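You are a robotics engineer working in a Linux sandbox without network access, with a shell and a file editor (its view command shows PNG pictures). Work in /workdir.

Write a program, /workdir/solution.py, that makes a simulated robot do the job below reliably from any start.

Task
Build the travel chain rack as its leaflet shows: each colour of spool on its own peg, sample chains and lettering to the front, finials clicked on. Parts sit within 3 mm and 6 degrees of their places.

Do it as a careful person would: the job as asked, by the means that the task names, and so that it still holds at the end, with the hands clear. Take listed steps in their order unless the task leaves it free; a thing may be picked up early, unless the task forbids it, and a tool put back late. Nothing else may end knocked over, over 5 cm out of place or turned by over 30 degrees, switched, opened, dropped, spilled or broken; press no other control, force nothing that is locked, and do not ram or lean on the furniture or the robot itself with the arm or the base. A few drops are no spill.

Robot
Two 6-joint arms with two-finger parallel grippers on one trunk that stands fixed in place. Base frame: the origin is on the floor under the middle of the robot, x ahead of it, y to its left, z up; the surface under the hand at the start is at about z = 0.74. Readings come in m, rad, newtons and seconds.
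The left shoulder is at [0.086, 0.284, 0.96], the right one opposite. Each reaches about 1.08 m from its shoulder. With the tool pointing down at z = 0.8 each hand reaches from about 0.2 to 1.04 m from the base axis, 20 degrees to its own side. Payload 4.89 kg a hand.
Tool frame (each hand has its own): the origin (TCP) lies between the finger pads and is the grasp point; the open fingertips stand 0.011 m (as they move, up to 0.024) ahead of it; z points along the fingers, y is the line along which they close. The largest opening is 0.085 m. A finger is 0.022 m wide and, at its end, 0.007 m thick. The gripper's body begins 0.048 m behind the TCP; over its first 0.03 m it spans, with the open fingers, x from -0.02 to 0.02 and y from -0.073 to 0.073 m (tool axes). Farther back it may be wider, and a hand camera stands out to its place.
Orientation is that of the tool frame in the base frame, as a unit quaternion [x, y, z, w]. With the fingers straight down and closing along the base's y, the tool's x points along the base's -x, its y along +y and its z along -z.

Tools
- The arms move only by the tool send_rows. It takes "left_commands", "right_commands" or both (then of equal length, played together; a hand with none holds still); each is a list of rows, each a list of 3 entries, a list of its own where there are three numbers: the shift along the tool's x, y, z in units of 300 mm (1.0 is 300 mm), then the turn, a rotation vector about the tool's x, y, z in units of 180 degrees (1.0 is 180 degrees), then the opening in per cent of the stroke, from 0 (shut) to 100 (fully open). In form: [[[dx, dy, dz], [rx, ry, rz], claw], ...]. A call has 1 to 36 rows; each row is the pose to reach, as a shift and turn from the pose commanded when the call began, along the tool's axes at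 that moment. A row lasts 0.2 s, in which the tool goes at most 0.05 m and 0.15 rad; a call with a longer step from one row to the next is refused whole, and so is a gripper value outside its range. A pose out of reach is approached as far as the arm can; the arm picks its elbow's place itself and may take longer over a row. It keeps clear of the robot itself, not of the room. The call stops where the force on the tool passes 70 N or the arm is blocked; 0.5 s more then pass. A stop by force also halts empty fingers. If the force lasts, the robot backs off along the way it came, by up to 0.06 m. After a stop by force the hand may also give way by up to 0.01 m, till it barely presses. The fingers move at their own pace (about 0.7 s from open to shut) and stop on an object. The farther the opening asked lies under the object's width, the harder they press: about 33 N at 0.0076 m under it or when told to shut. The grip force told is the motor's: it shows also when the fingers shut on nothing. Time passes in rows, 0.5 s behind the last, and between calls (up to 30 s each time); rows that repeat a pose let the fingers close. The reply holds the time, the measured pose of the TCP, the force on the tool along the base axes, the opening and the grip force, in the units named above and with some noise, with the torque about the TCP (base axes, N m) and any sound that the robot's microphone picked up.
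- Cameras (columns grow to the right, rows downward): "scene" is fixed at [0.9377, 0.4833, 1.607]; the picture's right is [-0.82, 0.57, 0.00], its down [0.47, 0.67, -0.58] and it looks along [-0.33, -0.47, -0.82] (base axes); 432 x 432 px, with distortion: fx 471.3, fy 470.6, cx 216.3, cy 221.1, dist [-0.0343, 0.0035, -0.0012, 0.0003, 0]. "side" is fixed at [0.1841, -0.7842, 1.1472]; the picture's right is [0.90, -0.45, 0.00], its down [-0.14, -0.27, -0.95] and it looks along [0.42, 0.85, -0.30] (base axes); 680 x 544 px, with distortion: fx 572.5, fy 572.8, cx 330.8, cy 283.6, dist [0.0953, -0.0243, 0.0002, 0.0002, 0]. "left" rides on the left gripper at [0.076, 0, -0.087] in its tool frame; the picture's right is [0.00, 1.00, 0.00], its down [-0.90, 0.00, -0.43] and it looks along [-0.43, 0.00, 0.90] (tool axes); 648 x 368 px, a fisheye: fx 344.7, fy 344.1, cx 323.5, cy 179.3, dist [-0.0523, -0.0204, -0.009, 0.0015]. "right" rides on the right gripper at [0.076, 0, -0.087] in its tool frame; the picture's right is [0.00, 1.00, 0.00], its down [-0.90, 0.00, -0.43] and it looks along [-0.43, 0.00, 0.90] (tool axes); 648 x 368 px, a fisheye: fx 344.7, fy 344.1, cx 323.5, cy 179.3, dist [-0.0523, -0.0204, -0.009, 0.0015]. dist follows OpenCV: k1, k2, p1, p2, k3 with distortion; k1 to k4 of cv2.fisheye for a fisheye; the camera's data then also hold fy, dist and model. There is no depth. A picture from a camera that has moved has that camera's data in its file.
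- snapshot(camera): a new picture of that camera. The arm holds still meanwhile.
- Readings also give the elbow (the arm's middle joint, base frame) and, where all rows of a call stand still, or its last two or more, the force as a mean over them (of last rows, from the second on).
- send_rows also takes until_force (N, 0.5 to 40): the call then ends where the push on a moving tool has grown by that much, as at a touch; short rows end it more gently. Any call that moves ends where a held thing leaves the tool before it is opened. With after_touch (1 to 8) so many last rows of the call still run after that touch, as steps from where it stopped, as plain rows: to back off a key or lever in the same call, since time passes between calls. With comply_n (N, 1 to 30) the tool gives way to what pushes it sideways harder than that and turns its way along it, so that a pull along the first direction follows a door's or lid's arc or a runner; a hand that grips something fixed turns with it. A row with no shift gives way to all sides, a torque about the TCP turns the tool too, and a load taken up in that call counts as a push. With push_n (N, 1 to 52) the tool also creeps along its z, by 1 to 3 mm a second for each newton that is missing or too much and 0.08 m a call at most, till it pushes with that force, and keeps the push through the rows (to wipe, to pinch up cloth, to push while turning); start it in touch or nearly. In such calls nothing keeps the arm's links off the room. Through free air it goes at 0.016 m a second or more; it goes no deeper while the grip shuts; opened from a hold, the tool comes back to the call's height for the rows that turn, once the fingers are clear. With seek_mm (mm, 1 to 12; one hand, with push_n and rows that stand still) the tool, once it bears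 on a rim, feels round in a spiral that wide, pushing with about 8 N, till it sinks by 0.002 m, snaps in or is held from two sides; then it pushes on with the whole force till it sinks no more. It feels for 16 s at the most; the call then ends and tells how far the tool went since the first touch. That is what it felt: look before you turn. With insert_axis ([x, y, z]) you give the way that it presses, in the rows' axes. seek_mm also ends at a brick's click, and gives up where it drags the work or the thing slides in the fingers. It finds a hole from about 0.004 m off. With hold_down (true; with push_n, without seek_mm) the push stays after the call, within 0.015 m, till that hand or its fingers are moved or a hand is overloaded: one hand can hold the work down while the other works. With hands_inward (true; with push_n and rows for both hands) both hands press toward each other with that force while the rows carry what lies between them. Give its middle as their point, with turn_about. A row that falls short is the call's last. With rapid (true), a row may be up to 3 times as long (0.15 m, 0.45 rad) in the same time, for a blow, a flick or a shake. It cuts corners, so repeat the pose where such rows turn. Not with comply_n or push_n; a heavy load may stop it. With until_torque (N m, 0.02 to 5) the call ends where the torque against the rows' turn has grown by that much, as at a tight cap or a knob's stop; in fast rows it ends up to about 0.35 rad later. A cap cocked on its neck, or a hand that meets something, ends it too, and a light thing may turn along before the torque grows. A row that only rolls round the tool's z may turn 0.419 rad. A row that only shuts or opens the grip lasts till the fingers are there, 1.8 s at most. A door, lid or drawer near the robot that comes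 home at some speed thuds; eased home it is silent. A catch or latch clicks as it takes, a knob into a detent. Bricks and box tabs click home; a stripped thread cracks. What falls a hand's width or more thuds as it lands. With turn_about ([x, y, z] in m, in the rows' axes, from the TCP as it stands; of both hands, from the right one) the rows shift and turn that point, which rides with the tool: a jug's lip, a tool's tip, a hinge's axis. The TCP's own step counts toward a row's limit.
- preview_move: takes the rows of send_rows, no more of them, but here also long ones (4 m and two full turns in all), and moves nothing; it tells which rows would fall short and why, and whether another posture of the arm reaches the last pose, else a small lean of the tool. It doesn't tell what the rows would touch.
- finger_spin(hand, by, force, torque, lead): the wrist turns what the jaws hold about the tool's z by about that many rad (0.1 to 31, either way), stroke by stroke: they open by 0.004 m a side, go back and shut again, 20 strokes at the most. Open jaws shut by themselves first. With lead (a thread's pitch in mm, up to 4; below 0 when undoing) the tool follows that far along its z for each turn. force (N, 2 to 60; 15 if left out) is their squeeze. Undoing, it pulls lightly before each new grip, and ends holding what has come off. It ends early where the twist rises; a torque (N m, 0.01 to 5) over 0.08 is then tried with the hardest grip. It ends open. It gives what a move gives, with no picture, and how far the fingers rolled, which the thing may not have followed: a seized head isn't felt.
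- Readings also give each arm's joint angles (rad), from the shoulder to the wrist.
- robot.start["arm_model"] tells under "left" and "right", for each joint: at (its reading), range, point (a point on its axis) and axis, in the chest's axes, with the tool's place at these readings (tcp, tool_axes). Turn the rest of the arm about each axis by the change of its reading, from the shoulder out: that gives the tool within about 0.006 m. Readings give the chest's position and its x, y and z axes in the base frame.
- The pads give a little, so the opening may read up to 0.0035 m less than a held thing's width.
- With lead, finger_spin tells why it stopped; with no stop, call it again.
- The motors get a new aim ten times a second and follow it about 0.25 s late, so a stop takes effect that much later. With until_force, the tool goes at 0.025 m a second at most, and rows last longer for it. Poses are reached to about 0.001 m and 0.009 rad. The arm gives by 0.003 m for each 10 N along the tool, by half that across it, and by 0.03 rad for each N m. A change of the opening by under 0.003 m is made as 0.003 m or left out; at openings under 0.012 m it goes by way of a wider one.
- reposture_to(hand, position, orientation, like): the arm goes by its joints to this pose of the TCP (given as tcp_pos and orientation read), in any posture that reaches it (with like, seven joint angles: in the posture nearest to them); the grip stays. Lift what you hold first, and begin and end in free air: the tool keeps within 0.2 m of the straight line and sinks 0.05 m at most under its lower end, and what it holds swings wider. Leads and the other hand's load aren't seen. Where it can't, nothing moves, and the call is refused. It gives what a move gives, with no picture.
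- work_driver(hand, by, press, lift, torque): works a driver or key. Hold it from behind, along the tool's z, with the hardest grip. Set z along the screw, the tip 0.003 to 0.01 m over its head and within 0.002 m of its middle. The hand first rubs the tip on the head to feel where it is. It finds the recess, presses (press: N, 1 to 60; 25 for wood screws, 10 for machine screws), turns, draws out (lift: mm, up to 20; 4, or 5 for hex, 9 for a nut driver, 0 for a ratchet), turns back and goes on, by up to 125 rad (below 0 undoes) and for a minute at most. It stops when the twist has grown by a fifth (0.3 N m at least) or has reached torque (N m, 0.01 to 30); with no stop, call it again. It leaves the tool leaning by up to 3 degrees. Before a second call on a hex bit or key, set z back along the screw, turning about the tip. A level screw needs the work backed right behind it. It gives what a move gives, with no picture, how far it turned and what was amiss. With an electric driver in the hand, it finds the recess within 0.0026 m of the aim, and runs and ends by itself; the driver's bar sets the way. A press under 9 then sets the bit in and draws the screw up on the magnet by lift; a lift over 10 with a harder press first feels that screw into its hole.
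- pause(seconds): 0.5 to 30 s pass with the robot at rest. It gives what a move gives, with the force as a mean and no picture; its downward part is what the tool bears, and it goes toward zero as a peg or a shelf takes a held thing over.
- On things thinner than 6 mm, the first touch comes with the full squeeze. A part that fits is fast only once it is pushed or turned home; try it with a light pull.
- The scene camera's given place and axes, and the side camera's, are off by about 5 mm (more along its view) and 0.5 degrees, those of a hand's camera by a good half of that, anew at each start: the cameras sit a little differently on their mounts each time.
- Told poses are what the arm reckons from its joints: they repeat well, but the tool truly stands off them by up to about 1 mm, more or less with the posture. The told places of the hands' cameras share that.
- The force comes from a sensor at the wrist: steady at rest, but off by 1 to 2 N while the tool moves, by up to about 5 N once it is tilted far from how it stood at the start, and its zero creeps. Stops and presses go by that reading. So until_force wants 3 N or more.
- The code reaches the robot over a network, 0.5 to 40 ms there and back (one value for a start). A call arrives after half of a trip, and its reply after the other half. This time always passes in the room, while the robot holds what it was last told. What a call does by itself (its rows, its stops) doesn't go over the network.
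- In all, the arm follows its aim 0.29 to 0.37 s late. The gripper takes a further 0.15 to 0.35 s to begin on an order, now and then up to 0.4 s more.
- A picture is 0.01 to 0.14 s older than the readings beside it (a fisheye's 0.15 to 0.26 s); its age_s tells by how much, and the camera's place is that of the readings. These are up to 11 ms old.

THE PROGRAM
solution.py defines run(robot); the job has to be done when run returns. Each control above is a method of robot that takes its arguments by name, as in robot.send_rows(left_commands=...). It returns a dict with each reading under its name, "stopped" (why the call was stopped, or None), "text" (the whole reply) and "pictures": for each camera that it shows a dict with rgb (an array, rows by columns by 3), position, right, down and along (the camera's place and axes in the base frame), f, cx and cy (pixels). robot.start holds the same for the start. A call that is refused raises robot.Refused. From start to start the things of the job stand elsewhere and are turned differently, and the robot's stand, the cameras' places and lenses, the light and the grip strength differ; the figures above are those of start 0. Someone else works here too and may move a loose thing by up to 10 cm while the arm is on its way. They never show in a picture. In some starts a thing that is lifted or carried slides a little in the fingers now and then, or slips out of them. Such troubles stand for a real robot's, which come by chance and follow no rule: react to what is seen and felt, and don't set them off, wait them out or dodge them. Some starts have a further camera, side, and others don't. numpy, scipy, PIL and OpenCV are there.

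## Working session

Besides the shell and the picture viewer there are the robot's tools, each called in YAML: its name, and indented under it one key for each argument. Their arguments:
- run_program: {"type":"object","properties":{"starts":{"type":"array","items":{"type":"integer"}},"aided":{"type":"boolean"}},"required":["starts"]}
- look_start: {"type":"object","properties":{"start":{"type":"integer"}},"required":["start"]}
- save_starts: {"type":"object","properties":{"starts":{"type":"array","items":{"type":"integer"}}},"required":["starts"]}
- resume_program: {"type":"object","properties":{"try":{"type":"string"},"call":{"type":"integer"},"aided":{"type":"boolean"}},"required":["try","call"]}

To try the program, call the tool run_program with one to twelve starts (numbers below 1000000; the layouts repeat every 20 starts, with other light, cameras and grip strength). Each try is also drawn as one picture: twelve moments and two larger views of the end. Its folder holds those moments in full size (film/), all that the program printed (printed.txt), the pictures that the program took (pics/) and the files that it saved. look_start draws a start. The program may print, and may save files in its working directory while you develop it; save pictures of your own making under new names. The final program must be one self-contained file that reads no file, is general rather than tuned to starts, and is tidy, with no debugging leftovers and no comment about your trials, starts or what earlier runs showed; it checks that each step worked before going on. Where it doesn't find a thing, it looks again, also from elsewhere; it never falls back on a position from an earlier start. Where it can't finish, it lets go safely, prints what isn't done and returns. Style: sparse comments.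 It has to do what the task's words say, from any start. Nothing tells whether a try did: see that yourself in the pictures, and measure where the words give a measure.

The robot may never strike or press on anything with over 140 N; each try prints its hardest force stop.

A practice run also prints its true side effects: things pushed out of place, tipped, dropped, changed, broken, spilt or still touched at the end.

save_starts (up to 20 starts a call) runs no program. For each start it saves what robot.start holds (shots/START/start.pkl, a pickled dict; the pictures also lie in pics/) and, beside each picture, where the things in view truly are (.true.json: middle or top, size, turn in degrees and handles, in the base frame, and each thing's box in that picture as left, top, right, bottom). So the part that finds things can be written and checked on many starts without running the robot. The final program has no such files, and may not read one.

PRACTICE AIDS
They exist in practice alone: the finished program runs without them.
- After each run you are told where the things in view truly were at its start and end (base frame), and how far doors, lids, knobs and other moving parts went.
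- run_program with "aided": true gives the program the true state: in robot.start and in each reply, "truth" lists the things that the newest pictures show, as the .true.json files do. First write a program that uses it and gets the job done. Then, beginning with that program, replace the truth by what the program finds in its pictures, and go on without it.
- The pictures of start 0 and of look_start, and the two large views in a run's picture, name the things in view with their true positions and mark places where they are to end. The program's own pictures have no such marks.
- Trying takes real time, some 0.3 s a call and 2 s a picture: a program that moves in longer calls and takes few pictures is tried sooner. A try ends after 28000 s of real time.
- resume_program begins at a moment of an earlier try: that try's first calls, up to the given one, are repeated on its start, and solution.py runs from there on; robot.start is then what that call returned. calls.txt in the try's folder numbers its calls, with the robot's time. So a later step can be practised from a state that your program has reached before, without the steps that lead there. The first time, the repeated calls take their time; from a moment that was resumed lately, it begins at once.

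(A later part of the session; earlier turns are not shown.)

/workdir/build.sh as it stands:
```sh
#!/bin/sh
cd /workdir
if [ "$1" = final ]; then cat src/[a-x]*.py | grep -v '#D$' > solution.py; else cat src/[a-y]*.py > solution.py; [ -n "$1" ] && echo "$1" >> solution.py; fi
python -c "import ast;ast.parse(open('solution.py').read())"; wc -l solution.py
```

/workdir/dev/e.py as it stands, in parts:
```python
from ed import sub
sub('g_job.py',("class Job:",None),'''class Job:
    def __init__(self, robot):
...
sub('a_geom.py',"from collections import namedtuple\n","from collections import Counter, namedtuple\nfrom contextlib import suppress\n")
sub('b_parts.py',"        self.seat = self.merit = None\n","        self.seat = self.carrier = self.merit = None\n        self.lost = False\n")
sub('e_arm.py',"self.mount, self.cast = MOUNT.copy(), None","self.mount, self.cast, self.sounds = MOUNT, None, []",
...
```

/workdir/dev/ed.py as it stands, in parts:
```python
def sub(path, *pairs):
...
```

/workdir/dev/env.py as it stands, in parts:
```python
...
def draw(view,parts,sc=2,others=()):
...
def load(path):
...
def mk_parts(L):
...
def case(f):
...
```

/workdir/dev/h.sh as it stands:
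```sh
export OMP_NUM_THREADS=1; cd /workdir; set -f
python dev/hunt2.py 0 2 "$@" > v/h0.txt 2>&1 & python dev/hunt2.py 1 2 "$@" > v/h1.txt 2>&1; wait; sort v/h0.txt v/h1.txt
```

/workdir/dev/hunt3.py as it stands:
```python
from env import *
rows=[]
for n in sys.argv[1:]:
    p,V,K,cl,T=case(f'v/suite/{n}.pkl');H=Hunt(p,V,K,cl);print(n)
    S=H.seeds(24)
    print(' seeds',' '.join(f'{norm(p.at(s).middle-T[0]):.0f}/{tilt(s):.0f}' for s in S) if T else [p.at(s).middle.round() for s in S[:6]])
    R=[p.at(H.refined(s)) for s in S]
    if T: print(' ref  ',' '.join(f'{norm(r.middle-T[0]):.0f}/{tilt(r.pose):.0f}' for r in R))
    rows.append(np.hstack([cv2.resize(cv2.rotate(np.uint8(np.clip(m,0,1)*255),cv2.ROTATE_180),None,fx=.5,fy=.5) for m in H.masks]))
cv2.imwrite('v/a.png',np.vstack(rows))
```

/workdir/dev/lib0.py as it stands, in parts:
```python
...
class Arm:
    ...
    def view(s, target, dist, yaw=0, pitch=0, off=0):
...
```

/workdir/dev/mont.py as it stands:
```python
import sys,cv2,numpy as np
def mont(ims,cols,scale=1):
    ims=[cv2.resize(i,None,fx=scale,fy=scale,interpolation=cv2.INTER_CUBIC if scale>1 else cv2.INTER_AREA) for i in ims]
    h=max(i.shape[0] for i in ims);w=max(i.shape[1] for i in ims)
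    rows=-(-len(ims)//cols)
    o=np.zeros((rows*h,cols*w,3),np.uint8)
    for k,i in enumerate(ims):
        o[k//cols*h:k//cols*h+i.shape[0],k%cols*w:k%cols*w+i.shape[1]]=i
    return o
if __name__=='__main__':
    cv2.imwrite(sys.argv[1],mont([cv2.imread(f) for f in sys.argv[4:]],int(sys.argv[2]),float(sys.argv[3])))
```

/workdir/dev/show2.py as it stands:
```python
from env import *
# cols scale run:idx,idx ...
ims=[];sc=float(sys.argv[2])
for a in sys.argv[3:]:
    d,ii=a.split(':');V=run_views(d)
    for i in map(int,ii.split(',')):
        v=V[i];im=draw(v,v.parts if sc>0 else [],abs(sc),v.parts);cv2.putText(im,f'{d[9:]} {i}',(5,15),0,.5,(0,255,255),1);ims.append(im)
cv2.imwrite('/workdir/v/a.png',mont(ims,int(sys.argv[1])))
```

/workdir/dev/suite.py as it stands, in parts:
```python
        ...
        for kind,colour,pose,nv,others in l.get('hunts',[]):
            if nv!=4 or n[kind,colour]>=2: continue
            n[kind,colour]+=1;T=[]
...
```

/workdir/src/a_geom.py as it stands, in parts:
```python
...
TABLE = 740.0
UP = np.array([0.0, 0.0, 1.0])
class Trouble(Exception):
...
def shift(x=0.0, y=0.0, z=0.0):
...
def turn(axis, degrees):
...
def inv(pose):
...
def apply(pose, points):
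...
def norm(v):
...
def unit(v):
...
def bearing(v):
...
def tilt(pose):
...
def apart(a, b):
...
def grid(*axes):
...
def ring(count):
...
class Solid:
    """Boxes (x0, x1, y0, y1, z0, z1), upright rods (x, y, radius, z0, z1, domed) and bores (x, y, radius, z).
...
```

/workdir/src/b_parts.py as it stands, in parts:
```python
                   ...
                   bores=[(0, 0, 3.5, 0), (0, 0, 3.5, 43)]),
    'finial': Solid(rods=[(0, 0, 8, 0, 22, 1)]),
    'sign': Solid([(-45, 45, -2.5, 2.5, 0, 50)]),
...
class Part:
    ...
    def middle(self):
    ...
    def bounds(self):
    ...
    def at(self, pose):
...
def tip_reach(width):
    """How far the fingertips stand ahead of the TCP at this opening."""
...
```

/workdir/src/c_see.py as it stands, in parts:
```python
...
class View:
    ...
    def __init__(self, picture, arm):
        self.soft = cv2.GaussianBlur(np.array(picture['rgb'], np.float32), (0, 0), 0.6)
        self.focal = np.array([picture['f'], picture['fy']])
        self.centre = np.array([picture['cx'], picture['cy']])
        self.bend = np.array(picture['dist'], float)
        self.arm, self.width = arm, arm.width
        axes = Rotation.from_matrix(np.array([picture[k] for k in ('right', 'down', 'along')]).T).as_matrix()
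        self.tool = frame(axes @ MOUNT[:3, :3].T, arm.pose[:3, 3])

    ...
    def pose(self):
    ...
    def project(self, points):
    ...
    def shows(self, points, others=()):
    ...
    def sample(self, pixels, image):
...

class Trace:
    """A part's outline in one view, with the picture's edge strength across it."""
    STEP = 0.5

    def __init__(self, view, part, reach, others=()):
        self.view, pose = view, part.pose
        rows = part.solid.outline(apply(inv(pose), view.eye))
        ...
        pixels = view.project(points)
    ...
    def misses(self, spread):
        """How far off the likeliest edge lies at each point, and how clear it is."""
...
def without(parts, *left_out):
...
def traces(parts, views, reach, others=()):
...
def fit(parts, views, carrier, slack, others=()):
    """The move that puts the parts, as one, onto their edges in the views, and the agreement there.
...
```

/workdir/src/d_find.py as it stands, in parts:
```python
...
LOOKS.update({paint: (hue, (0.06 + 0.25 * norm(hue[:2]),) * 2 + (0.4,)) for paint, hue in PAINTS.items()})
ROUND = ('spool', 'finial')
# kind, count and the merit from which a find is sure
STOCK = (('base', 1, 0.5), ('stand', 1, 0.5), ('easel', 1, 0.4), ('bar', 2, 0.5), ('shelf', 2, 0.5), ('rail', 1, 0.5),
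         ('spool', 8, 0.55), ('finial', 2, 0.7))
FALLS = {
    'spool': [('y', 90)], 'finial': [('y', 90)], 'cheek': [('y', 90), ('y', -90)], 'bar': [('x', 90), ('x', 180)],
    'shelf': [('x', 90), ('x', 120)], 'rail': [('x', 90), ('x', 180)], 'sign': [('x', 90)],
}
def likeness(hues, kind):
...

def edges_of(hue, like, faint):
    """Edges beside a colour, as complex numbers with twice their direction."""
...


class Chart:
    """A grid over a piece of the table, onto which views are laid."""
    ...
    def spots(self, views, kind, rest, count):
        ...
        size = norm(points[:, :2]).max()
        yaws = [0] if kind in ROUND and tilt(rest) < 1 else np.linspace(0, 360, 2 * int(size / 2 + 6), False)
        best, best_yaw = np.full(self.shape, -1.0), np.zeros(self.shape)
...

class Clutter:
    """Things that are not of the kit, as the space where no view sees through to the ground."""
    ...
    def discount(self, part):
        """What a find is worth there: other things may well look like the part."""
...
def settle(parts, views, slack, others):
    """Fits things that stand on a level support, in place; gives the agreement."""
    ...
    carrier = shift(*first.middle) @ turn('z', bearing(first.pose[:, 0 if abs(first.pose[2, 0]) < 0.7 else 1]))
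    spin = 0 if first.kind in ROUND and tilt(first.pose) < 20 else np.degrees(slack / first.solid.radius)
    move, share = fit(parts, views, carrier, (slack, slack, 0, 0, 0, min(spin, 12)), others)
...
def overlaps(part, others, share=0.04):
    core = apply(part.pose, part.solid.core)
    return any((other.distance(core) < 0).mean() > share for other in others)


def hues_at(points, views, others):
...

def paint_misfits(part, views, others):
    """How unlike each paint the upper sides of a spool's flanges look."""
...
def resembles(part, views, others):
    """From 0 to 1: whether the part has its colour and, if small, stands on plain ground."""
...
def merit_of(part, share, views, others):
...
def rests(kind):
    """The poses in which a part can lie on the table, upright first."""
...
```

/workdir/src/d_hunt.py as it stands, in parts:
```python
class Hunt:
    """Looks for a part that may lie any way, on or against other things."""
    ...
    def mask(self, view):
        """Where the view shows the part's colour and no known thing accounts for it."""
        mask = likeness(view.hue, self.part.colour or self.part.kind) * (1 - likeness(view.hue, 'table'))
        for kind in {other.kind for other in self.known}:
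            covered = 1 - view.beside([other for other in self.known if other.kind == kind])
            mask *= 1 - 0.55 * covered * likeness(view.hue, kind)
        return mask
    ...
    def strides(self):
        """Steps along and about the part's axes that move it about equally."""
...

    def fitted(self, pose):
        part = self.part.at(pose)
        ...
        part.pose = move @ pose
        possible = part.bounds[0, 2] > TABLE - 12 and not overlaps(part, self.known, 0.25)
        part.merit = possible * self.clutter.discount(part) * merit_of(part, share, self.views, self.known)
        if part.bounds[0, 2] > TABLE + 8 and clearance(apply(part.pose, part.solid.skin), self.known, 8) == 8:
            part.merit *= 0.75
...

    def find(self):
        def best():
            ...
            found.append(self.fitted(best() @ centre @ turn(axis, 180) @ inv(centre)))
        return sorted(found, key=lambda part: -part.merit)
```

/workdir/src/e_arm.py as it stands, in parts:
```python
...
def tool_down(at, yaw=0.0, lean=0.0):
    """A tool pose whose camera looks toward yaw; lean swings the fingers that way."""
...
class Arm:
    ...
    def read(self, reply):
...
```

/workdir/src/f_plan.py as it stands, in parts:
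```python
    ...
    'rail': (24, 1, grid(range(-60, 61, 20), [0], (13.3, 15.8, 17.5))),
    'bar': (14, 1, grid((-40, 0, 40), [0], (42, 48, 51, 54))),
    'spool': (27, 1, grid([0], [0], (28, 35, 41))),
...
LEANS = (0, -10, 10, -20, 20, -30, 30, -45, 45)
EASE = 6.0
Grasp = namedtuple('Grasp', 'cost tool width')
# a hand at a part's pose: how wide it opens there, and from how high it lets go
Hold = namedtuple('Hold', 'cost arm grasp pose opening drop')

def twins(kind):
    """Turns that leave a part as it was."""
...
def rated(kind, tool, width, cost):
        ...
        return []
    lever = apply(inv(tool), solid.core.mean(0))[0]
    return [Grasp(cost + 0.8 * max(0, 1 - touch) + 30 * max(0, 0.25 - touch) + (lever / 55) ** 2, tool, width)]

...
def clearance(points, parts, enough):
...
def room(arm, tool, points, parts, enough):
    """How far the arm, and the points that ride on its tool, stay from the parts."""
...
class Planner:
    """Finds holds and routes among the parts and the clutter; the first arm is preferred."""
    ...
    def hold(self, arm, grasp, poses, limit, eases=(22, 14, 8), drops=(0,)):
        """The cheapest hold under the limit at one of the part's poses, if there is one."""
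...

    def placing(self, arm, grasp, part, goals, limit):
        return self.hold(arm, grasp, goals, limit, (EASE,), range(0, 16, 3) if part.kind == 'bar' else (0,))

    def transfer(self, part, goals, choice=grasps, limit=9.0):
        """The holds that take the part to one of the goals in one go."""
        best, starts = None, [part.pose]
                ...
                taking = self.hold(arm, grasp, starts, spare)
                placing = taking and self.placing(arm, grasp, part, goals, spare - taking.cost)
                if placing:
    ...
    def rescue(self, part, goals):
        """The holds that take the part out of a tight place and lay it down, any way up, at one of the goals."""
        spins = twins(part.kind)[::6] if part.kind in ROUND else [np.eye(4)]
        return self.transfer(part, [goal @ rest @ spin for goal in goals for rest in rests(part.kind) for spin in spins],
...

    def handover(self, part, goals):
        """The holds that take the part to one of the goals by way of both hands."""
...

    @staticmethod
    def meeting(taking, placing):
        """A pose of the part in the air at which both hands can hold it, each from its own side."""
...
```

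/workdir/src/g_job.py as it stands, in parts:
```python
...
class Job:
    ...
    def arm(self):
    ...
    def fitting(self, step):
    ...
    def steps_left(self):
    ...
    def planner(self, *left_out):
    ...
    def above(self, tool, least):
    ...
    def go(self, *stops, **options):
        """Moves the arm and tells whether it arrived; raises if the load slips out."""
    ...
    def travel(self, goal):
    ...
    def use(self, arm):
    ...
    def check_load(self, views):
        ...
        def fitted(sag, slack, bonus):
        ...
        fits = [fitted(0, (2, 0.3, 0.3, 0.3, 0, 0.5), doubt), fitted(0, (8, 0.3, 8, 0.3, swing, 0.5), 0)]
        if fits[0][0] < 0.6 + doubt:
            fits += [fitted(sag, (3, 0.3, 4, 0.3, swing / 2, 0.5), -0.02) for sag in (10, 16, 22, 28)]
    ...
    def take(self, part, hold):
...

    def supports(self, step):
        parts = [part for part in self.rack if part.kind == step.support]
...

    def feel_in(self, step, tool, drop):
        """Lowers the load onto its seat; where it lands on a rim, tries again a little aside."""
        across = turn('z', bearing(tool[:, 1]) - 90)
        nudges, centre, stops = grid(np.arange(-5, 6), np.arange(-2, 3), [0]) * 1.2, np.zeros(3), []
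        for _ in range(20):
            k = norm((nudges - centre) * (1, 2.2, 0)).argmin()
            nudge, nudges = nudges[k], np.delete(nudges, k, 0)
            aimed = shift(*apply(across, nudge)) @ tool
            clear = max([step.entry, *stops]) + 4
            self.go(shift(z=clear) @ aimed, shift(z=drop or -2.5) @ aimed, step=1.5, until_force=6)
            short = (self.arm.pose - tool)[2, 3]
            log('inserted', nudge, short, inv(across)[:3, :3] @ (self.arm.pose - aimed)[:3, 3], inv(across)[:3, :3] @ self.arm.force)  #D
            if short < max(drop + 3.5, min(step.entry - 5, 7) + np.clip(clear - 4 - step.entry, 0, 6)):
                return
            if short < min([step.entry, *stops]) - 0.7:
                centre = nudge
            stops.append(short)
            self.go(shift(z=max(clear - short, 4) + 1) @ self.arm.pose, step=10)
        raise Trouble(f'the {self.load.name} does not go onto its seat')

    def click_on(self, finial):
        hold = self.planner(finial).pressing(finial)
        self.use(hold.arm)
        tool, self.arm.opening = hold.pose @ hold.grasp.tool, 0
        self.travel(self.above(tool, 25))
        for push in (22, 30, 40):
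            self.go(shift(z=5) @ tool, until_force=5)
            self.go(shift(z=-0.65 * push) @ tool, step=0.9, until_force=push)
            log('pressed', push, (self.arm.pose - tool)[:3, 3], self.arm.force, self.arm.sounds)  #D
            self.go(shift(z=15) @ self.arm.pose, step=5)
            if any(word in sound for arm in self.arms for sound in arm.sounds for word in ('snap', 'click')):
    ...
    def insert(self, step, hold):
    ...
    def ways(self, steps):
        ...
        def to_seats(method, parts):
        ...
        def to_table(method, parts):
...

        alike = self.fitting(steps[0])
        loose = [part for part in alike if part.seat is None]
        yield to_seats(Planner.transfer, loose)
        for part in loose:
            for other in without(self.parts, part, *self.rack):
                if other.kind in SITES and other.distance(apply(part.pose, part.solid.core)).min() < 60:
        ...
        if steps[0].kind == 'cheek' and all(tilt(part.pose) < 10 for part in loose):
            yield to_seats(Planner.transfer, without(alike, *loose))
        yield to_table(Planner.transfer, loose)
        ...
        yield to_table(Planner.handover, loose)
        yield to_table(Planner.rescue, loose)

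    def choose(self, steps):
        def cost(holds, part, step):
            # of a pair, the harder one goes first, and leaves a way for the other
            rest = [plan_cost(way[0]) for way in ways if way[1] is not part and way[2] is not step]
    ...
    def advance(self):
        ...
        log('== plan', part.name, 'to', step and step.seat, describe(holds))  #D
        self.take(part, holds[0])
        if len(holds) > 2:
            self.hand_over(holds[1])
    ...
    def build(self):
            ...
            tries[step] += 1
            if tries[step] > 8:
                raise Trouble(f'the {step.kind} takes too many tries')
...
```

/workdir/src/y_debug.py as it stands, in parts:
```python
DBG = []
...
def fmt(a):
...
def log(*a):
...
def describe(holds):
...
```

```bash
cd /workdir && export OMP_NUM_THREADS=1; sed -i "s/if nv!=4 or n\[kind,colour\]>=2: continue/if nv!=4 or n[kind,colour]>=4 or kind=='base': continue/" dev/suite.py; python dev/suite.py '015_start1[23][3562]'; ls v/suite | grep -E '126.*cheek|finial' | tr '\n' ' '; python dev/hunt3.py 015_126_033_cheek; cp v/a.png v/b.png; python dev/show2.py 4 -0.5 015_start126:30,31,32,33; python -c "
import cv2,numpy as np
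cv2.imwrite('v/a.png',np.vstack([cv2.imread('v/a.png'),cv2.imread('v/b.png')]))"
```

```text
013_64_147_finial.pkl 013_64_152_finial.pkl 013_67_121_finial.pkl 013_68_099_finial.pkl 013_68_116_finial.pkl 013_78_079_finial.pkl 013_78_083_finial.pkl 015_120_094_finial.pkl 015_120_099_finial.pkl 015_122_094_finial.pkl 015_122_103_finial.pkl 015_122_111_finial.pkl 015_122_115_finial.pkl 015_125_098_finial.pkl 015_125_103_finial.pkl 015_125_113_finial.pkl 015_125_121_finial.pkl 015_126_020_cheek.pkl 015_126_024_cheek.pkl 015_126_033_cheek.pkl 015_126_037_cheek.pkl 015_131_086_finial.pkl 015_131_095_finial.pkl 015_133_090_finial.pkl 015_133_094_finial.pkl 015_133_099_finial.pkl 015_133_108_finial.pkl 015_134_096_finial.pkl 015_137_087_finial.pkl 015_126_033_cheek
 seeds 291/93 301/69 338/99 384/92 288/118 280/113 343/96 292/99 393/86 315/95 376/26 299/86 358/65 333/86 328/113 313/133 354/71 286/121 303/134 383/126 266/85 395/42 302/115 311/106
 ref   296/85 320/62 315/106 403/73 310/111 279/102 342/85 293/93 396/83 300/82 383/22 297/83 352/62 328/94 315/131 323/137 364/65 267/122 318/113 374/128 271/80 389/38 301/127 298/86
```

View /workdir/v/a.png

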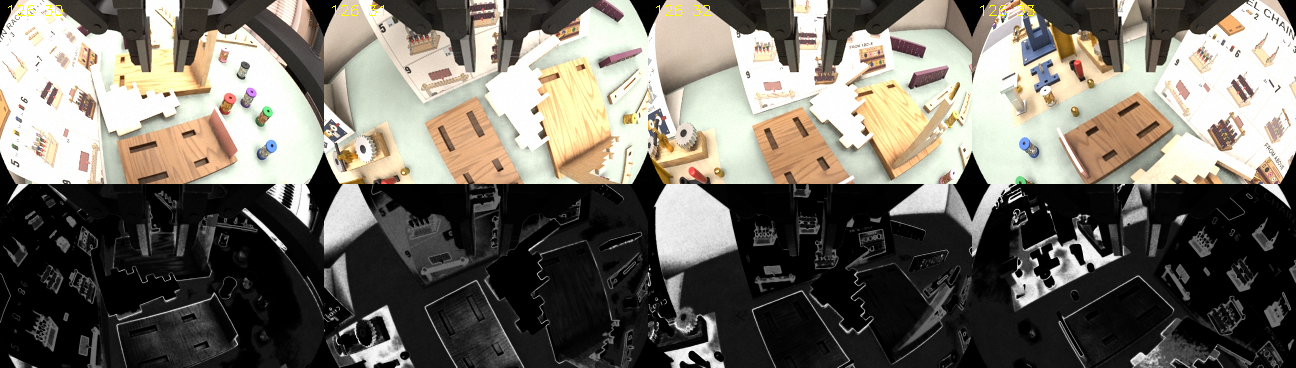

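```bash
cd /workdir && export OMP_NUM_THREADS=1; sed -n 1,10p src/d_find.py; grep -n "hues" src/*.py | cut -c1-150; cat dev/ed.py
```

```text
# ---------------------------------------------------------------- finding things
# Hues are log red, log blue and log brightness against the table's.

WOOD = (0.22, -0.18, 0.0), (0.12, 0.12, 0.5)
LOOKS = {
    'base': ((0.29, -0.29, 0.0), (0.12, 0.1, 0.5)), 'shelf': WOOD, 'rail': WOOD,
    'cheek': ((0.18, -0.11, -0.05), (0.09, 0.09, 0.5)),
    'bar': ((0.5, 0.26, -0.8), (0.18, 0.13, 0.5)),
    'sign': ((0.25, 0.03, 0.0), (0.12, 0.08, 0.5)),
    'finial': ((0.35, -0.75, -0.7), (0.2, 0.35, 0.6)),
src/c_see.py:76:    def hues(self, points, others):
src/d_find.py:32:def likeness(hues, kind):
src/d_find.py:34:        return np.ones(hues.shape[:-1], np.float32)
src/d_find.py:36:    return 1 / (1 + ((((hues - middle) / spread) ** 2).sum(-1) / 3) ** 3)
src/d_find.py:144:def hues_at(points, views, others):
src/d_find.py:145:    return np.concatenate([view.hues(points, others) for view in views])
src/d_find.py:153:    hues = np.concatenate([view.hues(points[normals @ unit(view.eye - part.middle) > 0.35], others) for view in views])
src/d_find.py:154:    if not len(hues):
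src/d_find.py:156:    return np.percentile(norm((hues[:, None] - list(PAINTS.values())) * (1, 1, 0.4)), 65, axis=0)
src/d_find.py:167:        hues = hues_at(apply(part.pose, part.solid.core), views, others)
src/d_find.py:168:        share = min(1, 2 * likeness(hues, part.kind).mean()) if len(hues) else 0.0
src/d_find.py:170:        around = hues_at(ring(16) * (part.solid.radius + 3) + (*part.middle[:2], TABLE), views, [part, *others])
src/d_find.py:215:            hues = view.hues(points, others)
src/d_find.py:216:            return hues if len(hues) > 0.45 * len(points) else None
def sub(path, *pairs):
    p='/workdir/src/'+path; s=open(p).read()
    for a,b in zip(pairs[::2],pairs[1::2]):
        if isinstance(a,tuple):
            i=s.index(a[0]); j=s.index(a[1],i) if a[1] else len(s); s=s[:i]+b+s[j:]
        else:
            assert s.count(a)==1,(s.count(a),a); s=s.replace(a,b)
    open(p,'w').write(s)
```

```bash
cd /workdir && export OMP_NUM_THREADS=1; python - <<'E'
import sys;sys.path.insert(0,'dev')
from ed import sub
sub('c_see.py',('    def hues(self','\n\nclass Trace'),'''    def read(self, image, points, others):
        """The image's values at those of the points that show."""
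        points = points[self.shows(points, others)]
        return self.sample(self.project(points), image) if len(points) else image[0, :0]

    def hues(self, points, others):
        return self.read(self.hue, points, others)
''',"self.arm, self.width = arm, arm.width","self.arm, self.width, self.masks = arm, arm.width, {}")
sub('d_find.py',"ROUND = ('spool', 'finial')\n","ROUND = ('spool', 'finial')\nPALE = ('base', 'cheek', 'shelf', 'rail', 'sign', 'white')\n",
"def edges_of(",'''def coloured(view, kind):
    """Where the view shows the kind's colour; pale things may be burnt out to white."""
    if kind not in view.masks:
        burnt = np.float32(view.soft[..., :2].sum(-1) > 480) * (kind in PALE)
        view.masks[kind] = np.maximum(likeness(view.hue, kind), 0.8 * burnt)
    return view.masks[kind]


def edges_of(''',
'''        hues = hues_at(apply(part.pose, part.solid.core), views, others)
        share = min(1, 2 * likeness(hues, part.kind).mean()) if len(hues) else 0.0
''','''        core = apply(part.pose, part.solid.core)
        likes = np.concatenate([view.read(coloured(view, part.kind), core, others) for view in views])
        share = min(1, 2 * likes.mean()) if len(likes) else 0.0
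''',
'''        around = hues_at(ring(16) * (part.solid.radius + 3) + (*part.middle[:2], TABLE), views, [part, *others])
''','''        ground = ring(16) * (part.solid.radius + 3) + (*part.middle[:2], TABLE)
        around = np.concatenate([view.hues(ground, [part, *others]) for view in views])
''',
('def hues_at','def paint_misfits'),'',
"""'finial': [('y', 90)], 'cheek': [('y', 90), ('y', -90)], 'bar': [('x', 90), ('x', 180)],
    'shelf'""","""'finial': [('y', 90), ('y', 180)], 'cheek': [('y', 90), ('y', -90)],
    'bar': [('x', 90), ('x', 180)], 'shelf'""",
"kind in ROUND and tilt(rest) < 1 else","kind in ROUND and abs(rest[2, 2]) > 0.9 else",
"first.kind in ROUND and tilt(first.pose) < 20 else","first.kind in ROUND and abs(first.pose[2, 2]) > 0.9 else")
sub('b_parts.py',"Solid(rods=[(0, 0, 8, 0, 22, 1)])","Solid(rods=[(0, 0, 8, 0, 22, 1)], bores=[(0, 0, 3.4, 0)])")
sub('d_hunt.py',"likeness(view.hue, self.part.colour or self.part.kind) * (1","coloured(view, self.part.colour or self.part.kind) * (1",
"covered * likeness(view.hue, kind)","covered * coloured(view, kind)")
E
sh dev/h.sh '*126*cheek' '*finial'
```

```text
013_64_147_finial 0.71(0.78) [814.1 71.6 747.9] t79/None alt 0.39 8s
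013_64_152_finial 0.50(0.56) [830.6 52.5 765.1] t85/None alt 0.37 7s
013_67_121_finial 0.96(1.00) [693.8 323.9 750.1] t0/None alt 0.46 9s
013_68_099_finial 0.83(0.90) [674.2 349.3 766.8] t87/None alt 0.28 9s
013_68_116_finial 0.32(0.51) [557.6 627.7 747.8] t63/None alt 0.24 8s
013_78_079_finial 0.42(0.63) [963.2 571.4 892.1] t56/None alt 0.39 7s
013_78_083_finial 0.44(0.66) [962.8 569.6 892.3] t49/None alt 0.30 8s
015_120_094_finial 0.87(0.93) [621.9 317.8 748.6] t68/None alt 0.38 9s
015_120_099_finial 0.62(0.85) [508.7 323.0 747.7] t76/None alt 0.56 7s
015_122_094_finial 0.94(0.98) [683.9 298.1 750.0] t2/None alt 0.35 8s
015_122_103_finial 0.82(0.89) [806.3 263.0 766.5] t86/None alt 0.32 8s
015_122_111_finial 0.29(0.35) [702.8 39.5 769.8] t82/None alt 0.27 9s
015_122_115_finial 0.36(0.41) [706.1 47.7 766.2] t56/None alt 0.22 8s
015_125_098_finial 0.84(0.91) [758.2 256.3 767.6] t81/None alt 0.39 8s
015_125_103_finial 0.91(0.98) [718.0 202.3 765.6] t75/None alt 0.44 9s
015_125_113_finial 0.91(0.95) [523.5 -2.5 756.5] t3/None alt 0.56 8s
015_125_121_finial 0.64(0.95) [519.6 -0.60 756.3] t1/None alt 0.37 8s
015_126_020_cheek 0.77(0.81) d1 t0/0 alt 0.14 14s
015_126_024_cheek 0.79(0.84) d1 t0/0 alt 0.04 14s
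015_126_033_cheek 0.21(0.29) d93 t88/76 alt 0.19 13s
015_126_037_cheek 0.14(0.26) d333 t49/76 alt 0.13 12s
015_131_086_finial 0.80(0.86) [675.4 337.3 766.7] t85/None alt 0.36 8s
015_131_095_finial 0.81(0.85) [832.7 174.3 957.5] t14/None alt 0.29 8s
015_133_090_finial 0.41(0.46) [669.5 66.5 779.7] t62/None alt 0.36 7s
015_133_094_finial 0.73(0.93) [577.2 324.9 747.8] t87/None alt 0.35 8s
015_133_099_finial 0.88(0.92) [740.0 237.1 750.3] t1/None alt 0.39 8s
015_133_108_finial 0.32(0.50) [764.5 377.0 824.1] t63/None alt 0.31 9s
015_134_096_finial 0.85(0.91) [738.0 387.4 747.1] t70/None alt 0.31 8s
015_137_087_finial 0.39(0.45) [686.4 26.7 764.3] t67/None alt 0.37 7s
```

```bash
cd /workdir && export OMP_NUM_THREADS=1; cat > dev/fin3.py <<'E'
from env import *
ims=[]
for n in sys.argv[1:]:
    p,V,K,cl,T=case(f'v/suite/{n}.pkl');s=p.middle[:2]
    F=find(p,1,V,K,Chart(s-300,s+300),rests('finial'));print(n,[(s,fmt(q.middle),round(tilt(q.pose))) for s,_,q in DBG[-1][:4]])
    q=p.at(shift(*F[0][0].middle[:2],TABLE)@rests('finial')[2]);sh=settle([q],V,4,K);print('  ',q.middle,sh,resembles(q,V,K))
    for v in V:
        im=cv2.rotate(draw(v,[q],6,K),cv2.ROTATE_180);c=(v.project(q.middle)+.5)*6
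        ims.append(cv2.rotate(cv2.getRectSubPix(im,(190,190),(float(c[0]),float(c[1]))),cv2.ROTATE_180))
cv2.imwrite('v/a.png',mont(ims,8))
E
python dev/hunt3.py 015_126_033_cheek; cp v/a.png v/b.png; python dev/fin3.py 015_125_113_finial 015_133_108_finial;python -c "
import cv2,numpy as np
a=cv2.imread('v/a.png');b=cv2.imread('v/b.png');b=cv2.resize(b,None,fx=a.shape[1]/b.shape[1],fy=a.shape[1]/b.shape[1])
cv2.imwrite('v/a.png',np.vstack([a,b]))"
```

```text
015_126_033_cheek
 seeds 304/94 297/123 287/109 10/92 331/84 40/104 127/96 313/67 333/45 330/70 130/86 208/91 325/167 229/90 313/58 317/34 243/93 242/79 56/115 282/89 323/87 345/52 252/82 242/112
 ref   315/87 312/124 291/103 11/101 344/84 47/92 115/92 315/58 322/49 324/72 114/88 216/76 340/166 203/84 317/51 339/33 241/79 250/81 72/111 291/98 307/83 337/44 258/79 250/98
015_125_113_finial [(0.91, '[523.4 -2.4 751.0]', 180)]
   [523.44  -2.44 751.  ] 0.9085035 1
015_133_108_finial [(0.71, '[579.0 324.5 751.0]', 180), (0.51, '[602.4 425.8 751.0]', 0), (0.51, '[606.1 426.2 748.0]', 90), (0.45, '[763.6 479.9 748.0]', 90)]
   [579.   324.46 751.  ] 0.8227136 0.85429686
```

View /workdir/v/a.png

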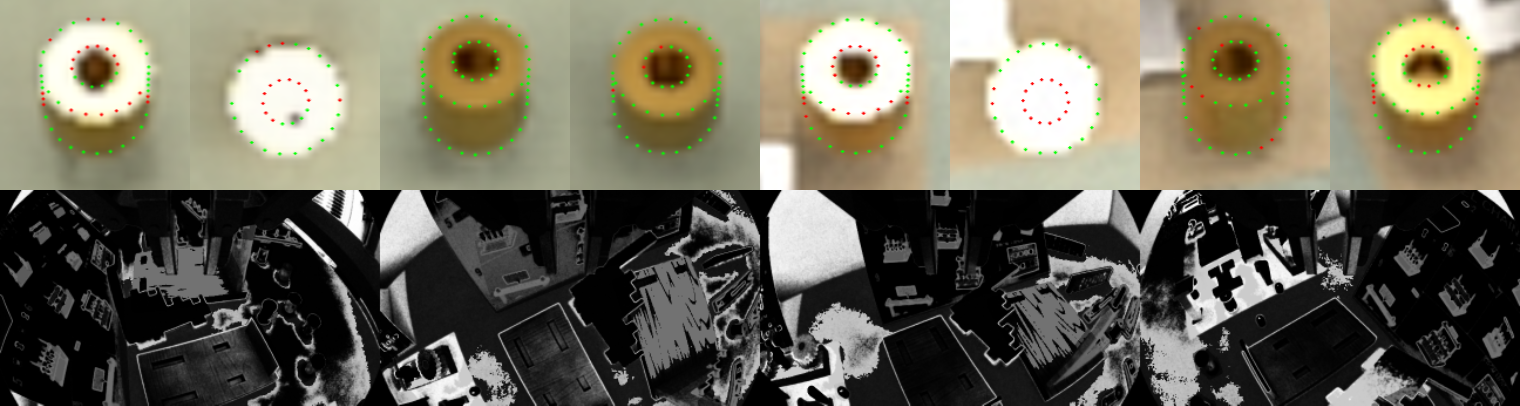

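```bash
cd /workdir && export OMP_NUM_THREADS=1; python - <<'E'
import sys;sys.path.insert(0,'dev')
from ed import sub
sub('d_find.py',"np.maximum(likeness(view.hue, kind), 0.8 * burnt)","np.maximum(likeness(view.hue, kind) * (1 - likeness(view.hue, 'table')), 0.8 * burnt)",
"'sign', 'white')","'sign', 'white', 'easel', 'leaflet')")
sub('d_hunt.py',"coloured(view, self.part.colour or self.part.kind) * (1 - likeness(view.hue, 'table'))","coloured(view, self.part.colour or self.part.kind).copy()",
"part.bounds[0, 2] > TABLE + 8 and clearance(apply(part.pose, part.solid.skin), self.known, 8) == 8:","min(part.bounds[0, 2] - TABLE, clearance(apply(part.pose, part.solid.skin), self.known, 9)) > gap:",
"        possible = part.bounds","        gap = 3 + part.solid.radius / 25\n        possible = part.bounds")
E
sh dev/h.sh '*126*cheek' '015_125*finial'; python dev/hunt3.py 015_126_033_cheek
```

```text
015_125_098_finial 0.86(0.92) [758.2 256.3 767.6] t83/None alt 0.39 8s
015_125_103_finial 0.72(0.78) [720.9 201.5 765.2] t65/None alt 0.43 8s
015_125_113_finial 0.67(0.95) [523.5 -2.5 756.5] t3/None alt 0.49 7s
015_125_121_finial 0.51(0.71) [715.6 86.8 801.2] t67/None alt 0.47 7s
015_126_020_cheek 0.77(0.81) d1 t0/0 alt 0.03 12s
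015_126_024_cheek 0.79(0.84) d1 t0/0 alt 0.04 15s
015_126_033_cheek 0.77(0.84) d1 t76/76 alt 0.24 13s
015_126_037_cheek 0.80(0.86) d1 t76/76 alt 0.48 14s
015_126_033_cheek
 seeds 26/65 32/92 39/86 116/99 51/79 263/89 68/92 87/38 257/86 28/72 126/96 82/23 40/86 71/58 55/67 108/56 75/48 105/86 290/105 61/53 247/84 76/99 90/39 263/105
 ref   22/65 24/90 23/82 120/101 77/75 273/97 50/89 71/34 268/89 1/75 128/94 78/26 53/83 74/57 79/70 103/57 71/42 105/85 296/101 79/48 256/87 67/103 92/37 263/117
```

```bash
cd /workdir && export OMP_NUM_THREADS=1; cat > dev/fin4.py <<'E'
from env import *
for n in sys.argv[1:]:
    p,V,K,cl,T=case(f'v/suite/{n}_finial.pkl');b=Hunt(p,V,K,cl).find()[0];out=[]
    for t in (60,70,80,90,100):
        best=[]
        for d in (-2,0,2):
            q=p.at(shift(*b.middle)@turn('z',bearing(b.pose[:,2]))@turn('y',t)@shift(0,0,-11+d))
            m,s=fit([q],V,q.pose@shift(z=11),(1.5,1,1.5,6,0,0),K);q.pose=m@q.pose
            e=np.concatenate([np.minimum(tr.misses(1.5)[0]**2,2) for tr in traces([q],V,3,K)]).mean();best.append((e,s,q.middle[2]))
        out.append('%d: %.2f %.2f z%.1f'%(t,*min(best)))
    print(n,' | '.join(out))
E
python dev/fin4.py 015_120_094 015_120_099 015_134_096 015_133_094 & python dev/fin4.py 015_122_103 015_125_098 013_68_099 015_131_086; wait
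```

```text
015_120_094 60: 0.42 0.87 z748.5 | 70: 0.35 0.93 z748.5 | 80: 0.30 0.95 z748.4 | 90: 0.36 0.90 z748.5 | 100: 0.51 0.83 z749.0
015_120_099 60: 0.57 0.80 z747.5 | 70: 0.57 0.78 z747.7 | 80: 0.41 0.88 z747.8 | 90: 0.46 0.87 z747.6 | 100: 0.66 0.72 z748.2
015_134_096 60: 0.39 0.89 z747.4 | 70: 0.38 0.90 z747.1 | 80: 0.43 0.89 z747.4 | 90: 0.47 0.87 z747.5 | 100: 0.67 0.73 z747.7
015_133_094 60: 0.51 0.83 z747.3 | 70: 0.46 0.90 z747.4 | 80: 0.39 0.92 z747.6 | 90: 0.43 0.89 z747.7 | 100: 0.65 0.78 z747.9
015_122_103 60: 0.53 0.80 z766.5 | 70: 0.53 0.82 z768.3 | 80: 0.44 0.88 z767.8 | 90: 0.42 0.88 z767.0 | 100: 0.61 0.78 z767.2
015_125_098 60: 0.48 0.82 z766.8 | 70: 0.44 0.83 z767.8 | 80: 0.27 0.92 z767.9 | 90: 0.29 0.91 z767.8 | 100: 0.38 0.86 z767.8
013_68_099 60: 0.73 0.66 z765.7 | 70: 0.75 0.72 z767.8 | 80: 0.50 0.87 z767.2 | 90: 0.35 0.93 z766.8 | 100: 0.37 0.91 z766.8
015_131_086 60: 0.47 0.79 z766.1 | 70: 0.52 0.76 z765.9 | 80: 0.47 0.85 z766.3 | 90: 0.42 0.85 z766.2 | 100: 0.72 0.65 z766.4
```

```bash
cd /workdir && export OMP_NUM_THREADS=1; python - <<'E'
import sys;sys.path.insert(0,'dev')
from ed import sub
sub('d_hunt.py',('    def fitted(self, pose):','    def find(self):'),'''    def fitted(self, pose, level=False):
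        part = self.part.at(pose)
        slack = np.r_[1, 1, 1, np.degrees(2 * self.strides()[3:]) * (np.abs(pose[2, :3]) if level else 1)]
        move, share = fit([part], self.views, pose @ shift(*part.solid.middle), slack, self.known)
        part.pose = move @ pose
        skin = apply(part.pose, part.solid.skin)
        possible = skin[:, 2].min() > TABLE - 10 and not overlaps(part, self.known, 0.25)
        part.merit = possible * self.clutter.discount(part) * merit_of(part, share, self.views, self.known)
        if min(skin[:, 2].min() - TABLE, clearance(skin, self.known, 9)) > 3 + part.solid.radius / 25:
            part.merit *= 0.75
        # turned over, a part hides edges that would tell against it
        part.merit += 0.03 * part.pose[2, 2] + (0.02 if level else -0.07)
        part.share = share  #D
        return part

''',
"        return sorted(found, key","""        if self.part.kind in ROUND:
            lying = shift(*(best() @ centre)[:3, 3]) @ turn('z', bearing(best()[:, 2])) @ turn('y', 90)
            found.append(self.fitted(lying @ inv(centre), level=True))
        return sorted(found, key""")
sub('f_plan.py',"grid((-40, 0, 40), [0], (42","grid((-34, 0, 34), [0], (42",
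"    lever = apply(inv(tool), solid.core.mean(0))[0]\n",
"""    if kind == 'finial' and max(np.abs(apply(inv(tool), BALL) - (0, 0, tip - 19)) - (11, 9, 19)) > -3.5:
        return []
    lever = apply(inv(tool), solid.core.mean(0))[0]
""",
"EASE = 6.0\n","EASE = 6.0\n# a finial is held by the ball at its head, which has to lie well within the pads\nBALL = (0, 0, 13.6)\n",
"(EASE,), range(0, 16, 3) if part.kind == 'bar' else (0,))","(EASE,), range(0, {'bar': 16, 'finial': 4}.get(part.kind, 1), 3))",
('        spins = twins(part.kind)[::6]','    def handover'),'''        lying = rests(part.kind)
        if part.kind in ROUND:
            lying = [rest @ spin for rest in lying[:2] for spin in twins(part.kind)[::6]]
        return self.transfer(part, [goal @ rest for goal in goals for rest in lying], odd_grasps, 16.0)

    def blocked(self, part, move, things):
        """Whether the part would run into one of the things on that move."""
        skin = apply(part.pose, part.solid.skin)
        swept = np.concatenate([skin + share * move for share in np.linspace(0, 1, int(norm(move) / 6) + 2)])
        return any(clearance(swept, [thing], 0) < clearance(skin, [thing], 0) - 2 for thing in things)

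    def drawing(self, part):
        """The holds with which the shut fingers press on a part and draw it to where there is more room."""
        def cost(move):
            far = norm((part.middle + move)[:2] - (520, 0))
            return norm(move) / 10 + max(far - 250, 0) / 5 - clearance(skin + move, things, 35)

        skin, core = apply(part.pose, part.solid.skin), apply(part.pose, part.solid.core)
        things = [*self.parts, self.clutter]
        for move in sorted(np.concatenate([ring(12) * length for length in (25, 50, 90)]), key=cost):
            if cost(move) > cost(0 * move) or self.blocked(part, move, things):
                continue
            for lead, lean, arm, yaw in itertools.product((0, 40, 90), (0, -25, 25), self.arms, range(0, 360, 30)):
                spot = core[norm(core - core.mean(0) - lead * unit(move)).argmin()]
                top = skin[norm((skin - spot)[:, :2]) < 12, 2].max()
                grasp = Grasp(0, inv(part.pose) @ tool_down((*spot[:2], top), yaw, lean) @ shift(z=-tip_reach(0)), 0)
                holds = (self.hold(arm, grasp, [shift(*move * k / 3) @ part.pose], 5, (0,)) for k in range(4))
                holds = list(itertools.takewhile(bool, holds))
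                if len(holds) == 4:
                    return holds[::3]
        return None

''')
sub('g_job.py',
"if fits[0][0] < 0.6 + doubt:","if fits[0][0] < 0.6 + doubt or part.kind == 'cheek':",
('    def feel_in(self','    def click_on'),'''    def feel_in(self, step, tool, drop):
        """Lowers the load onto its seat; where it lands on a rim, tries again a little aside."""
        def home(short):
            # after a slide in the fingers, it is the drop from the rim that tells the seat
            below_rim = any(-5 < stop - short - step.entry < 2.5 for stop in stops.values())
            return short < max(drop + 3.5, min(step.entry - 5, 7)) or below_rim

        across = turn('z', bearing(tool[:, 1]) - 90)
        nudges, centre, stops = grid(np.arange(-7, 8), np.arange(-2, 3), [0]) * 1.2, np.zeros(3), {}
        for _ in range(26):
            k = min(stops, key=stops.get, default=None)
            clear = step.entry + 4 + np.clip(stops.get(k, 0), 0, 25)
            if k is None or not home(stops[k]):
                k = min(set(range(len(nudges))) - set(stops), key=lambda n: norm((nudges[n] - centre) * (1, 2.8, 0)))
            aimed = shift(*apply(across, nudges[k])) @ tool
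            if stops:
                self.go(shift(z=max(clear - (self.arm.pose - tool)[2, 3], 5)) @ self.arm.pose, step=10)
            clear = (self.arm.pose - tool)[2, 3]
            self.go(shift(z=clear) @ aimed, shift(z=drop or -2.5) @ aimed, step=1.5, until_force=6)
            short = (self.arm.pose - tool)[2, 3]
            log('inserted', nudges[k], short, inv(across)[:3, :3] @ (self.arm.pose - aimed)[:3, 3], inv(across)[:3, :3] @ self.arm.force)  #D
            if home(short):
                return
            if short < min([step.entry, *stops.values()]) - 0.7:
                centre = nudges[k]
            stops[k] = short
        self.go(shift(z=step.entry + 5) @ self.arm.pose, step=10)
        raise Trouble(f'the {self.load.name} does not go onto its seat')

''',
"    def supports(self, step):",'''    def draw_aside(self, part, holds):
        self.use(holds[0].arm)
        (start, end), self.arm.opening = [hold.pose @ hold.grasp.tool for hold in holds], 0
        self.travel(self.above(start, 25))
        part.lost = True
        self.go(shift(z=8) @ start, until_force=5)
        if not self.go(shift(z=-6) @ start, step=1.5, until_force=4) and apart(self.arm.pose, start)[0] < 8:
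            self.go(end @ inv(start) @ self.arm.pose, step=3, push_n=3)
            part.pose = holds[1].pose
        self.go(shift(z=25) @ self.arm.pose, step=15)

    def supports(self, step):''',
('''        alike = self.fitting(steps[0])
''','''        for part in loose:
            for other in'''),'''        def drawn(parts):
            return [(self.planner(part).drawing(part), part, None) for part in parts]

        alike = self.fitting(steps[0])
        loose = [part for part in alike if part.seat is None]
        # what has fallen against the rack has to go before more is built over it
        loose = [part for part in loose if clearance(apply(part.pose, part.solid.skin), self.rack, 3) < 3] or loose
        yield drawn([part for part in loose if Planner.blocked(part, 150 * UP, self.rack)])
        yield to_seats(Planner.transfer, loose)
''',
"yield to_seats(Planner.transfer, without(alike, *loose))","yield to_seats(Planner.transfer, [part for part in alike if part.seat])",
"        yield to_table(Planner.rescue, loose)\n","        yield to_table(Planner.rescue, loose)\n        yield drawn(loose)\n        for part in loose:\n            part.lost = True\n",
"        self.take(part, holds[0])\n","        if not holds[0].grasp.width:\n            self.draw_aside(part, holds)\n            return\n        self.take(part, holds[0])\n",
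"tries[step] > 8","tries[step] > 12")
sub('f_plan.py',"    def blocked(self, part, move, things):","    @staticmethod\n    def blocked(part, move, things):")
E
cat > dev/plan2.py <<'E'
from env import *
# plans from the recorded state at a view: run:view[:kind]
class Rob: pass
def world(d,i):
    L=pickle.load(open(f'runs/{d}/log.pkl','rb'));r=Rob();r.start=pickle.load(open(f'shots/{int(d[9:])%20}/start.pkl','rb'));job=Job(r)
    job.parts=mk_parts(L[i]['parts']);cl=Clutter.__new__(Clutter);cl.bounds,fl=pickle.load(open(f"/workdir/v/clut_{d}.pkl",'rb'));cl.field=np.float32(fl);job.clutter=cl;return job
if __name__=='__main__':
  for a in sys.argv[1:]:
    d,i,*x=a.split(':');job=world(d,int(i))
    if x:
        f=[p for p in job.parts if p.kind=='finial' and not p.seat][0];f.pose=shift(*f.middle[:2],TABLE)@rests('finial')[int(x[0])]
    for _ in range(4):
        steps=job.steps_left();t0=time.time()
        steps = [step for step in steps if step.kind == steps[0].kind in ('cheek', 'finial')] or steps[:1]
        try: t,p,step=job.choose(steps)
        except Trouble as e: print(a,e,round(time.time()-t0));break
        if t[-1].arm is not job.arm: job.arms.reverse()
        print(a[9:],p.name,p.middle.round(),round(tilt(p.pose)),'w',t[0].grasp.width,step and step.seat,describe(t)[:150],round(time.time()-t0),flush=True)
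        p.pose,p.seat=t[-1].pose,step and step.seat
        if step: break
E
python dev/plan2.py 015_start130:104 015_start131:104 015_start135:41 015_start135:29 & python dev/plan2.py 015_start125:113:2 015_start125:98 015_start133:112:2 015_start133:112:1 015_start133:120; wait
```

```text
130:104 sign [548. 307. 743.] 90 w 0 None cost 0.00 left [-0.00 13.5 19.3] (c0.0 lean 0 open 0 drop 0 roll 3 str 391) (c0.0 lean 0 open 0 drop 0 roll -0 str 355) 4
130:104 sign [504. 282. 743.] 90 w 50 (0, 66, 196) cost 2.05 right [-25.0 9.3 25.0] (c0.0 lean 0 open 72 drop 0 roll -54 str 739) left [25.0 0.00 38.0] (c0.0 lean 45 open 27 drop 0 roll 161 str 462) (c 4
131:104 sign [625. 272. 752.] 66 w 0 None cost 0.00 left [-0.27 -16.8 26.8] (c0.0 lean 0 open 0 drop 0 roll -1 str 468) (c0.0 lean 0 open 0 drop 0 roll -4 str 433) 3
015_start125:113:2 there is no way to take and place the finial 14
125:98 finial [758. 256. 768.] 82 w 16 (-90, 66, 205) cost 4.88 right [8.3 0.00 14.0] (c1.0 lean 37 open 38 drop 0 roll 31 str 750) (c1.2 lean 45 open 22 drop 3 roll 94 str 743) 1
015_start131:104 there is no way to take and place the sign 3
135:41 shelf [481.  40. 758.] 0 w 34 (0, 35, 106) cost 0.86 right [20.0 0.00 12.8] (c0.0 lean 0 open 56 drop 0 roll -57 str 496) (c0.1 lean 0 open 40 drop 0 roll -75 str 732) 2
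135:29 shelf [ 754. -317.  768.] 6 w 0 None cost 0.00 right [1.5 -0.15 21.9] (c0.0 lean 0 open 0 drop 0 roll -2 str 592) (c0.0 lean 0 open 0 drop 0 roll -3 str 502) 0
135:29 shelf [ 664. -317.  768.] 6 w 34 (0, 35, 106) cost 0.92 right [-20.0 0.00 12.8] (c0.1 lean 6 open 56 drop 0 roll -97 str 492) (c0.1 lean 0 open 40 drop 0 roll -75 str 732) 0
133:112:2 finial [579. 325. 751.] 180 w 0 None cost 4.26 left [5.5 -0.82 -10.0] (c4.1 lean 25 open 0 drop 0 roll 150 str 333) (c0.2 lean 25 open 0 drop 0 roll 139 str 324) 15
015_start133:112:2 there is no way to take and place the finial 16
133:112:1 finial [579. 325. 748.] 90 w 16 None cost 9.13 right [0.00 3.8 7.0] (c8.8 lean 0 open 38 drop 0 roll -133 str 797) (c0.0 lean 0 open 22 drop 0 roll -0 str 514) 16
133:112:1 finial [520.   0. 748.] 90 w 16 (90, 66, 205) cost 3.78 right [8.3 0.00 14.0] (c0.0 lean 45 open 38 drop 0 roll -0 str 366) (c1.1 lean 45 open 22 drop 3 roll 64 str 706) 1
133:120 finial [ 901. -177.  781.] 25 w 0 None cost 1.08 right [8.3 -6.2 33.1] (c1.0 lean 0 open 0 drop 0 roll 7 str 773) (c0.0 lean 0 open 0 drop 0 roll 5 str 685) 33
133:120 finial [ 823. -222.  781.] 25 w 16 (90, 66, 205) cost 1.17 right [0.00 0.00 17.8] (c0.2 lean 19 open 38 drop 0 roll -113 str 601) (c0.2 lean 10 open 22 drop 0 roll -5 str 663) 3
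```

```bash
cd /workdir && export OMP_NUM_THREADS=1; python - <<'E'
import sys;sys.path.insert(0,'dev')
from ed import sub
sub('f_plan.py',('    def placing(self','        """The holds that take the part to one of the goals in one go'),'''    def placing(self, arm, grasp, part, goals, limit, drop=0):
        return self.hold(arm, grasp, goals, limit, (EASE,), range(0, max(drop, DROPS.get(part.kind, 0)) + 1, 3))

    def transfer(self, part, goals, choice=grasps, limit=9.0, drop=0):
''',"part, goals, spare - taking.cost)","part, goals, spare - taking.cost, drop)",
"for rest in lying], odd_grasps, 16.0)","for rest in lying], odd_grasps, 16.0, 9)",
"EASE = 6.0\n","EASE = 6.0\n# from how high a part may be left to slide onto its seat\nDROPS = {'bar': 15, 'finial': 3}\n")
sub('g_job.py',"max(drop + 3.5, min","max(drop + 1.5, min")
E
python dev/plan2.py 015_start125:113:2 015_start133:112:2 & cat dev/det9.py; wait
```

```text
from env import *
for d in sys.argv[1:]:
    V=run_views(d)[:13];A={s:FakeArm(s) for s in('left','right')};old=[v.parts for v in V if v.parts][0]
    for v in V: v.arm=A[v.arm.side]
    t0=time.time();P=take_stock(A.values(),V);T=truth_of(int(d[9:]))
    bad=[t.name for t in T if not any(p.name==t.name and norm(p.middle-t.middle)<3 and (t.kind not in('bar','base') or p.pose[:3,0]@t.pose[:3,0]>.99) for p in P)]
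    print(d,round(time.time()-t0),bad,[(p.kind[0],round(min(norm(p.middle-q.middle) for q in old))) for p in P if p.kind in('finial','easel')],[float(s) for s,_,p in [x for x in DBG if isinstance(x,list)][-1][:4]],[l.split()[-1] for l in LOG['text'][-4:]],flush=True)
125:113:2 finial [523.  -3. 751.] 180 w 16 None cost 3.07 left [0.78 0.00 5.6] (c0.0 lean 45 open 38 drop 0 roll -0 str 725) (c0.5 lean 45 open 22 drop 9 roll -1 str 283) 14
125:113:2 finial [440.  40. 748.] 90 w 16 (-90, 66, 205) cost 3.74 left [-8.3 0.00 14.0] (c0.0 lean 45 open 38 drop 0 roll -0 str 635) (c1.1 lean 45 open 22 drop 3 roll 4 str 520) 1
133:112:2 finial [579. 325. 751.] 180 w 16 None cost 6.00 left [-0.78 0.00 5.6] (c2.9 lean 45 open 38 drop 0 roll -29 str 317) (c0.5 lean 45 open 22 drop 9 roll -1 str 694) 13
133:112:2 finial [480.   0. 748.] 90 w 16 (90, 66, 205) cost 3.88 left [8.3 0.00 14.0] (c0.0 lean 45 open 38 drop 0 roll -2 str 340) (c1.2 lean 45 open 22 drop 3 roll -116 str 726) 1
```

```bash
cd /workdir && export OMP_NUM_THREADS=1; python dev/det9.py $(ls runs | grep '^015') | cut -c1-130 > v/d1.txt & python dev/det9.py $(ls runs | grep '^014') | cut -c1-130 > v/d2.txt; wait; cat v/d1.txt v/d2.txt | cut -c10-90; ./build.sh 'TEST = test_drops; ODDS = dict(cheek=0.15, shelf=0.15, spool=0.08, bar=0.15, rail=0.2, finial=0.5, sign=0.7, slide=0.25)'
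```

```text
Still running in the background as job /tmp/bash_jobs.1000/4cbfa8eddf50 (pid 7303).
```

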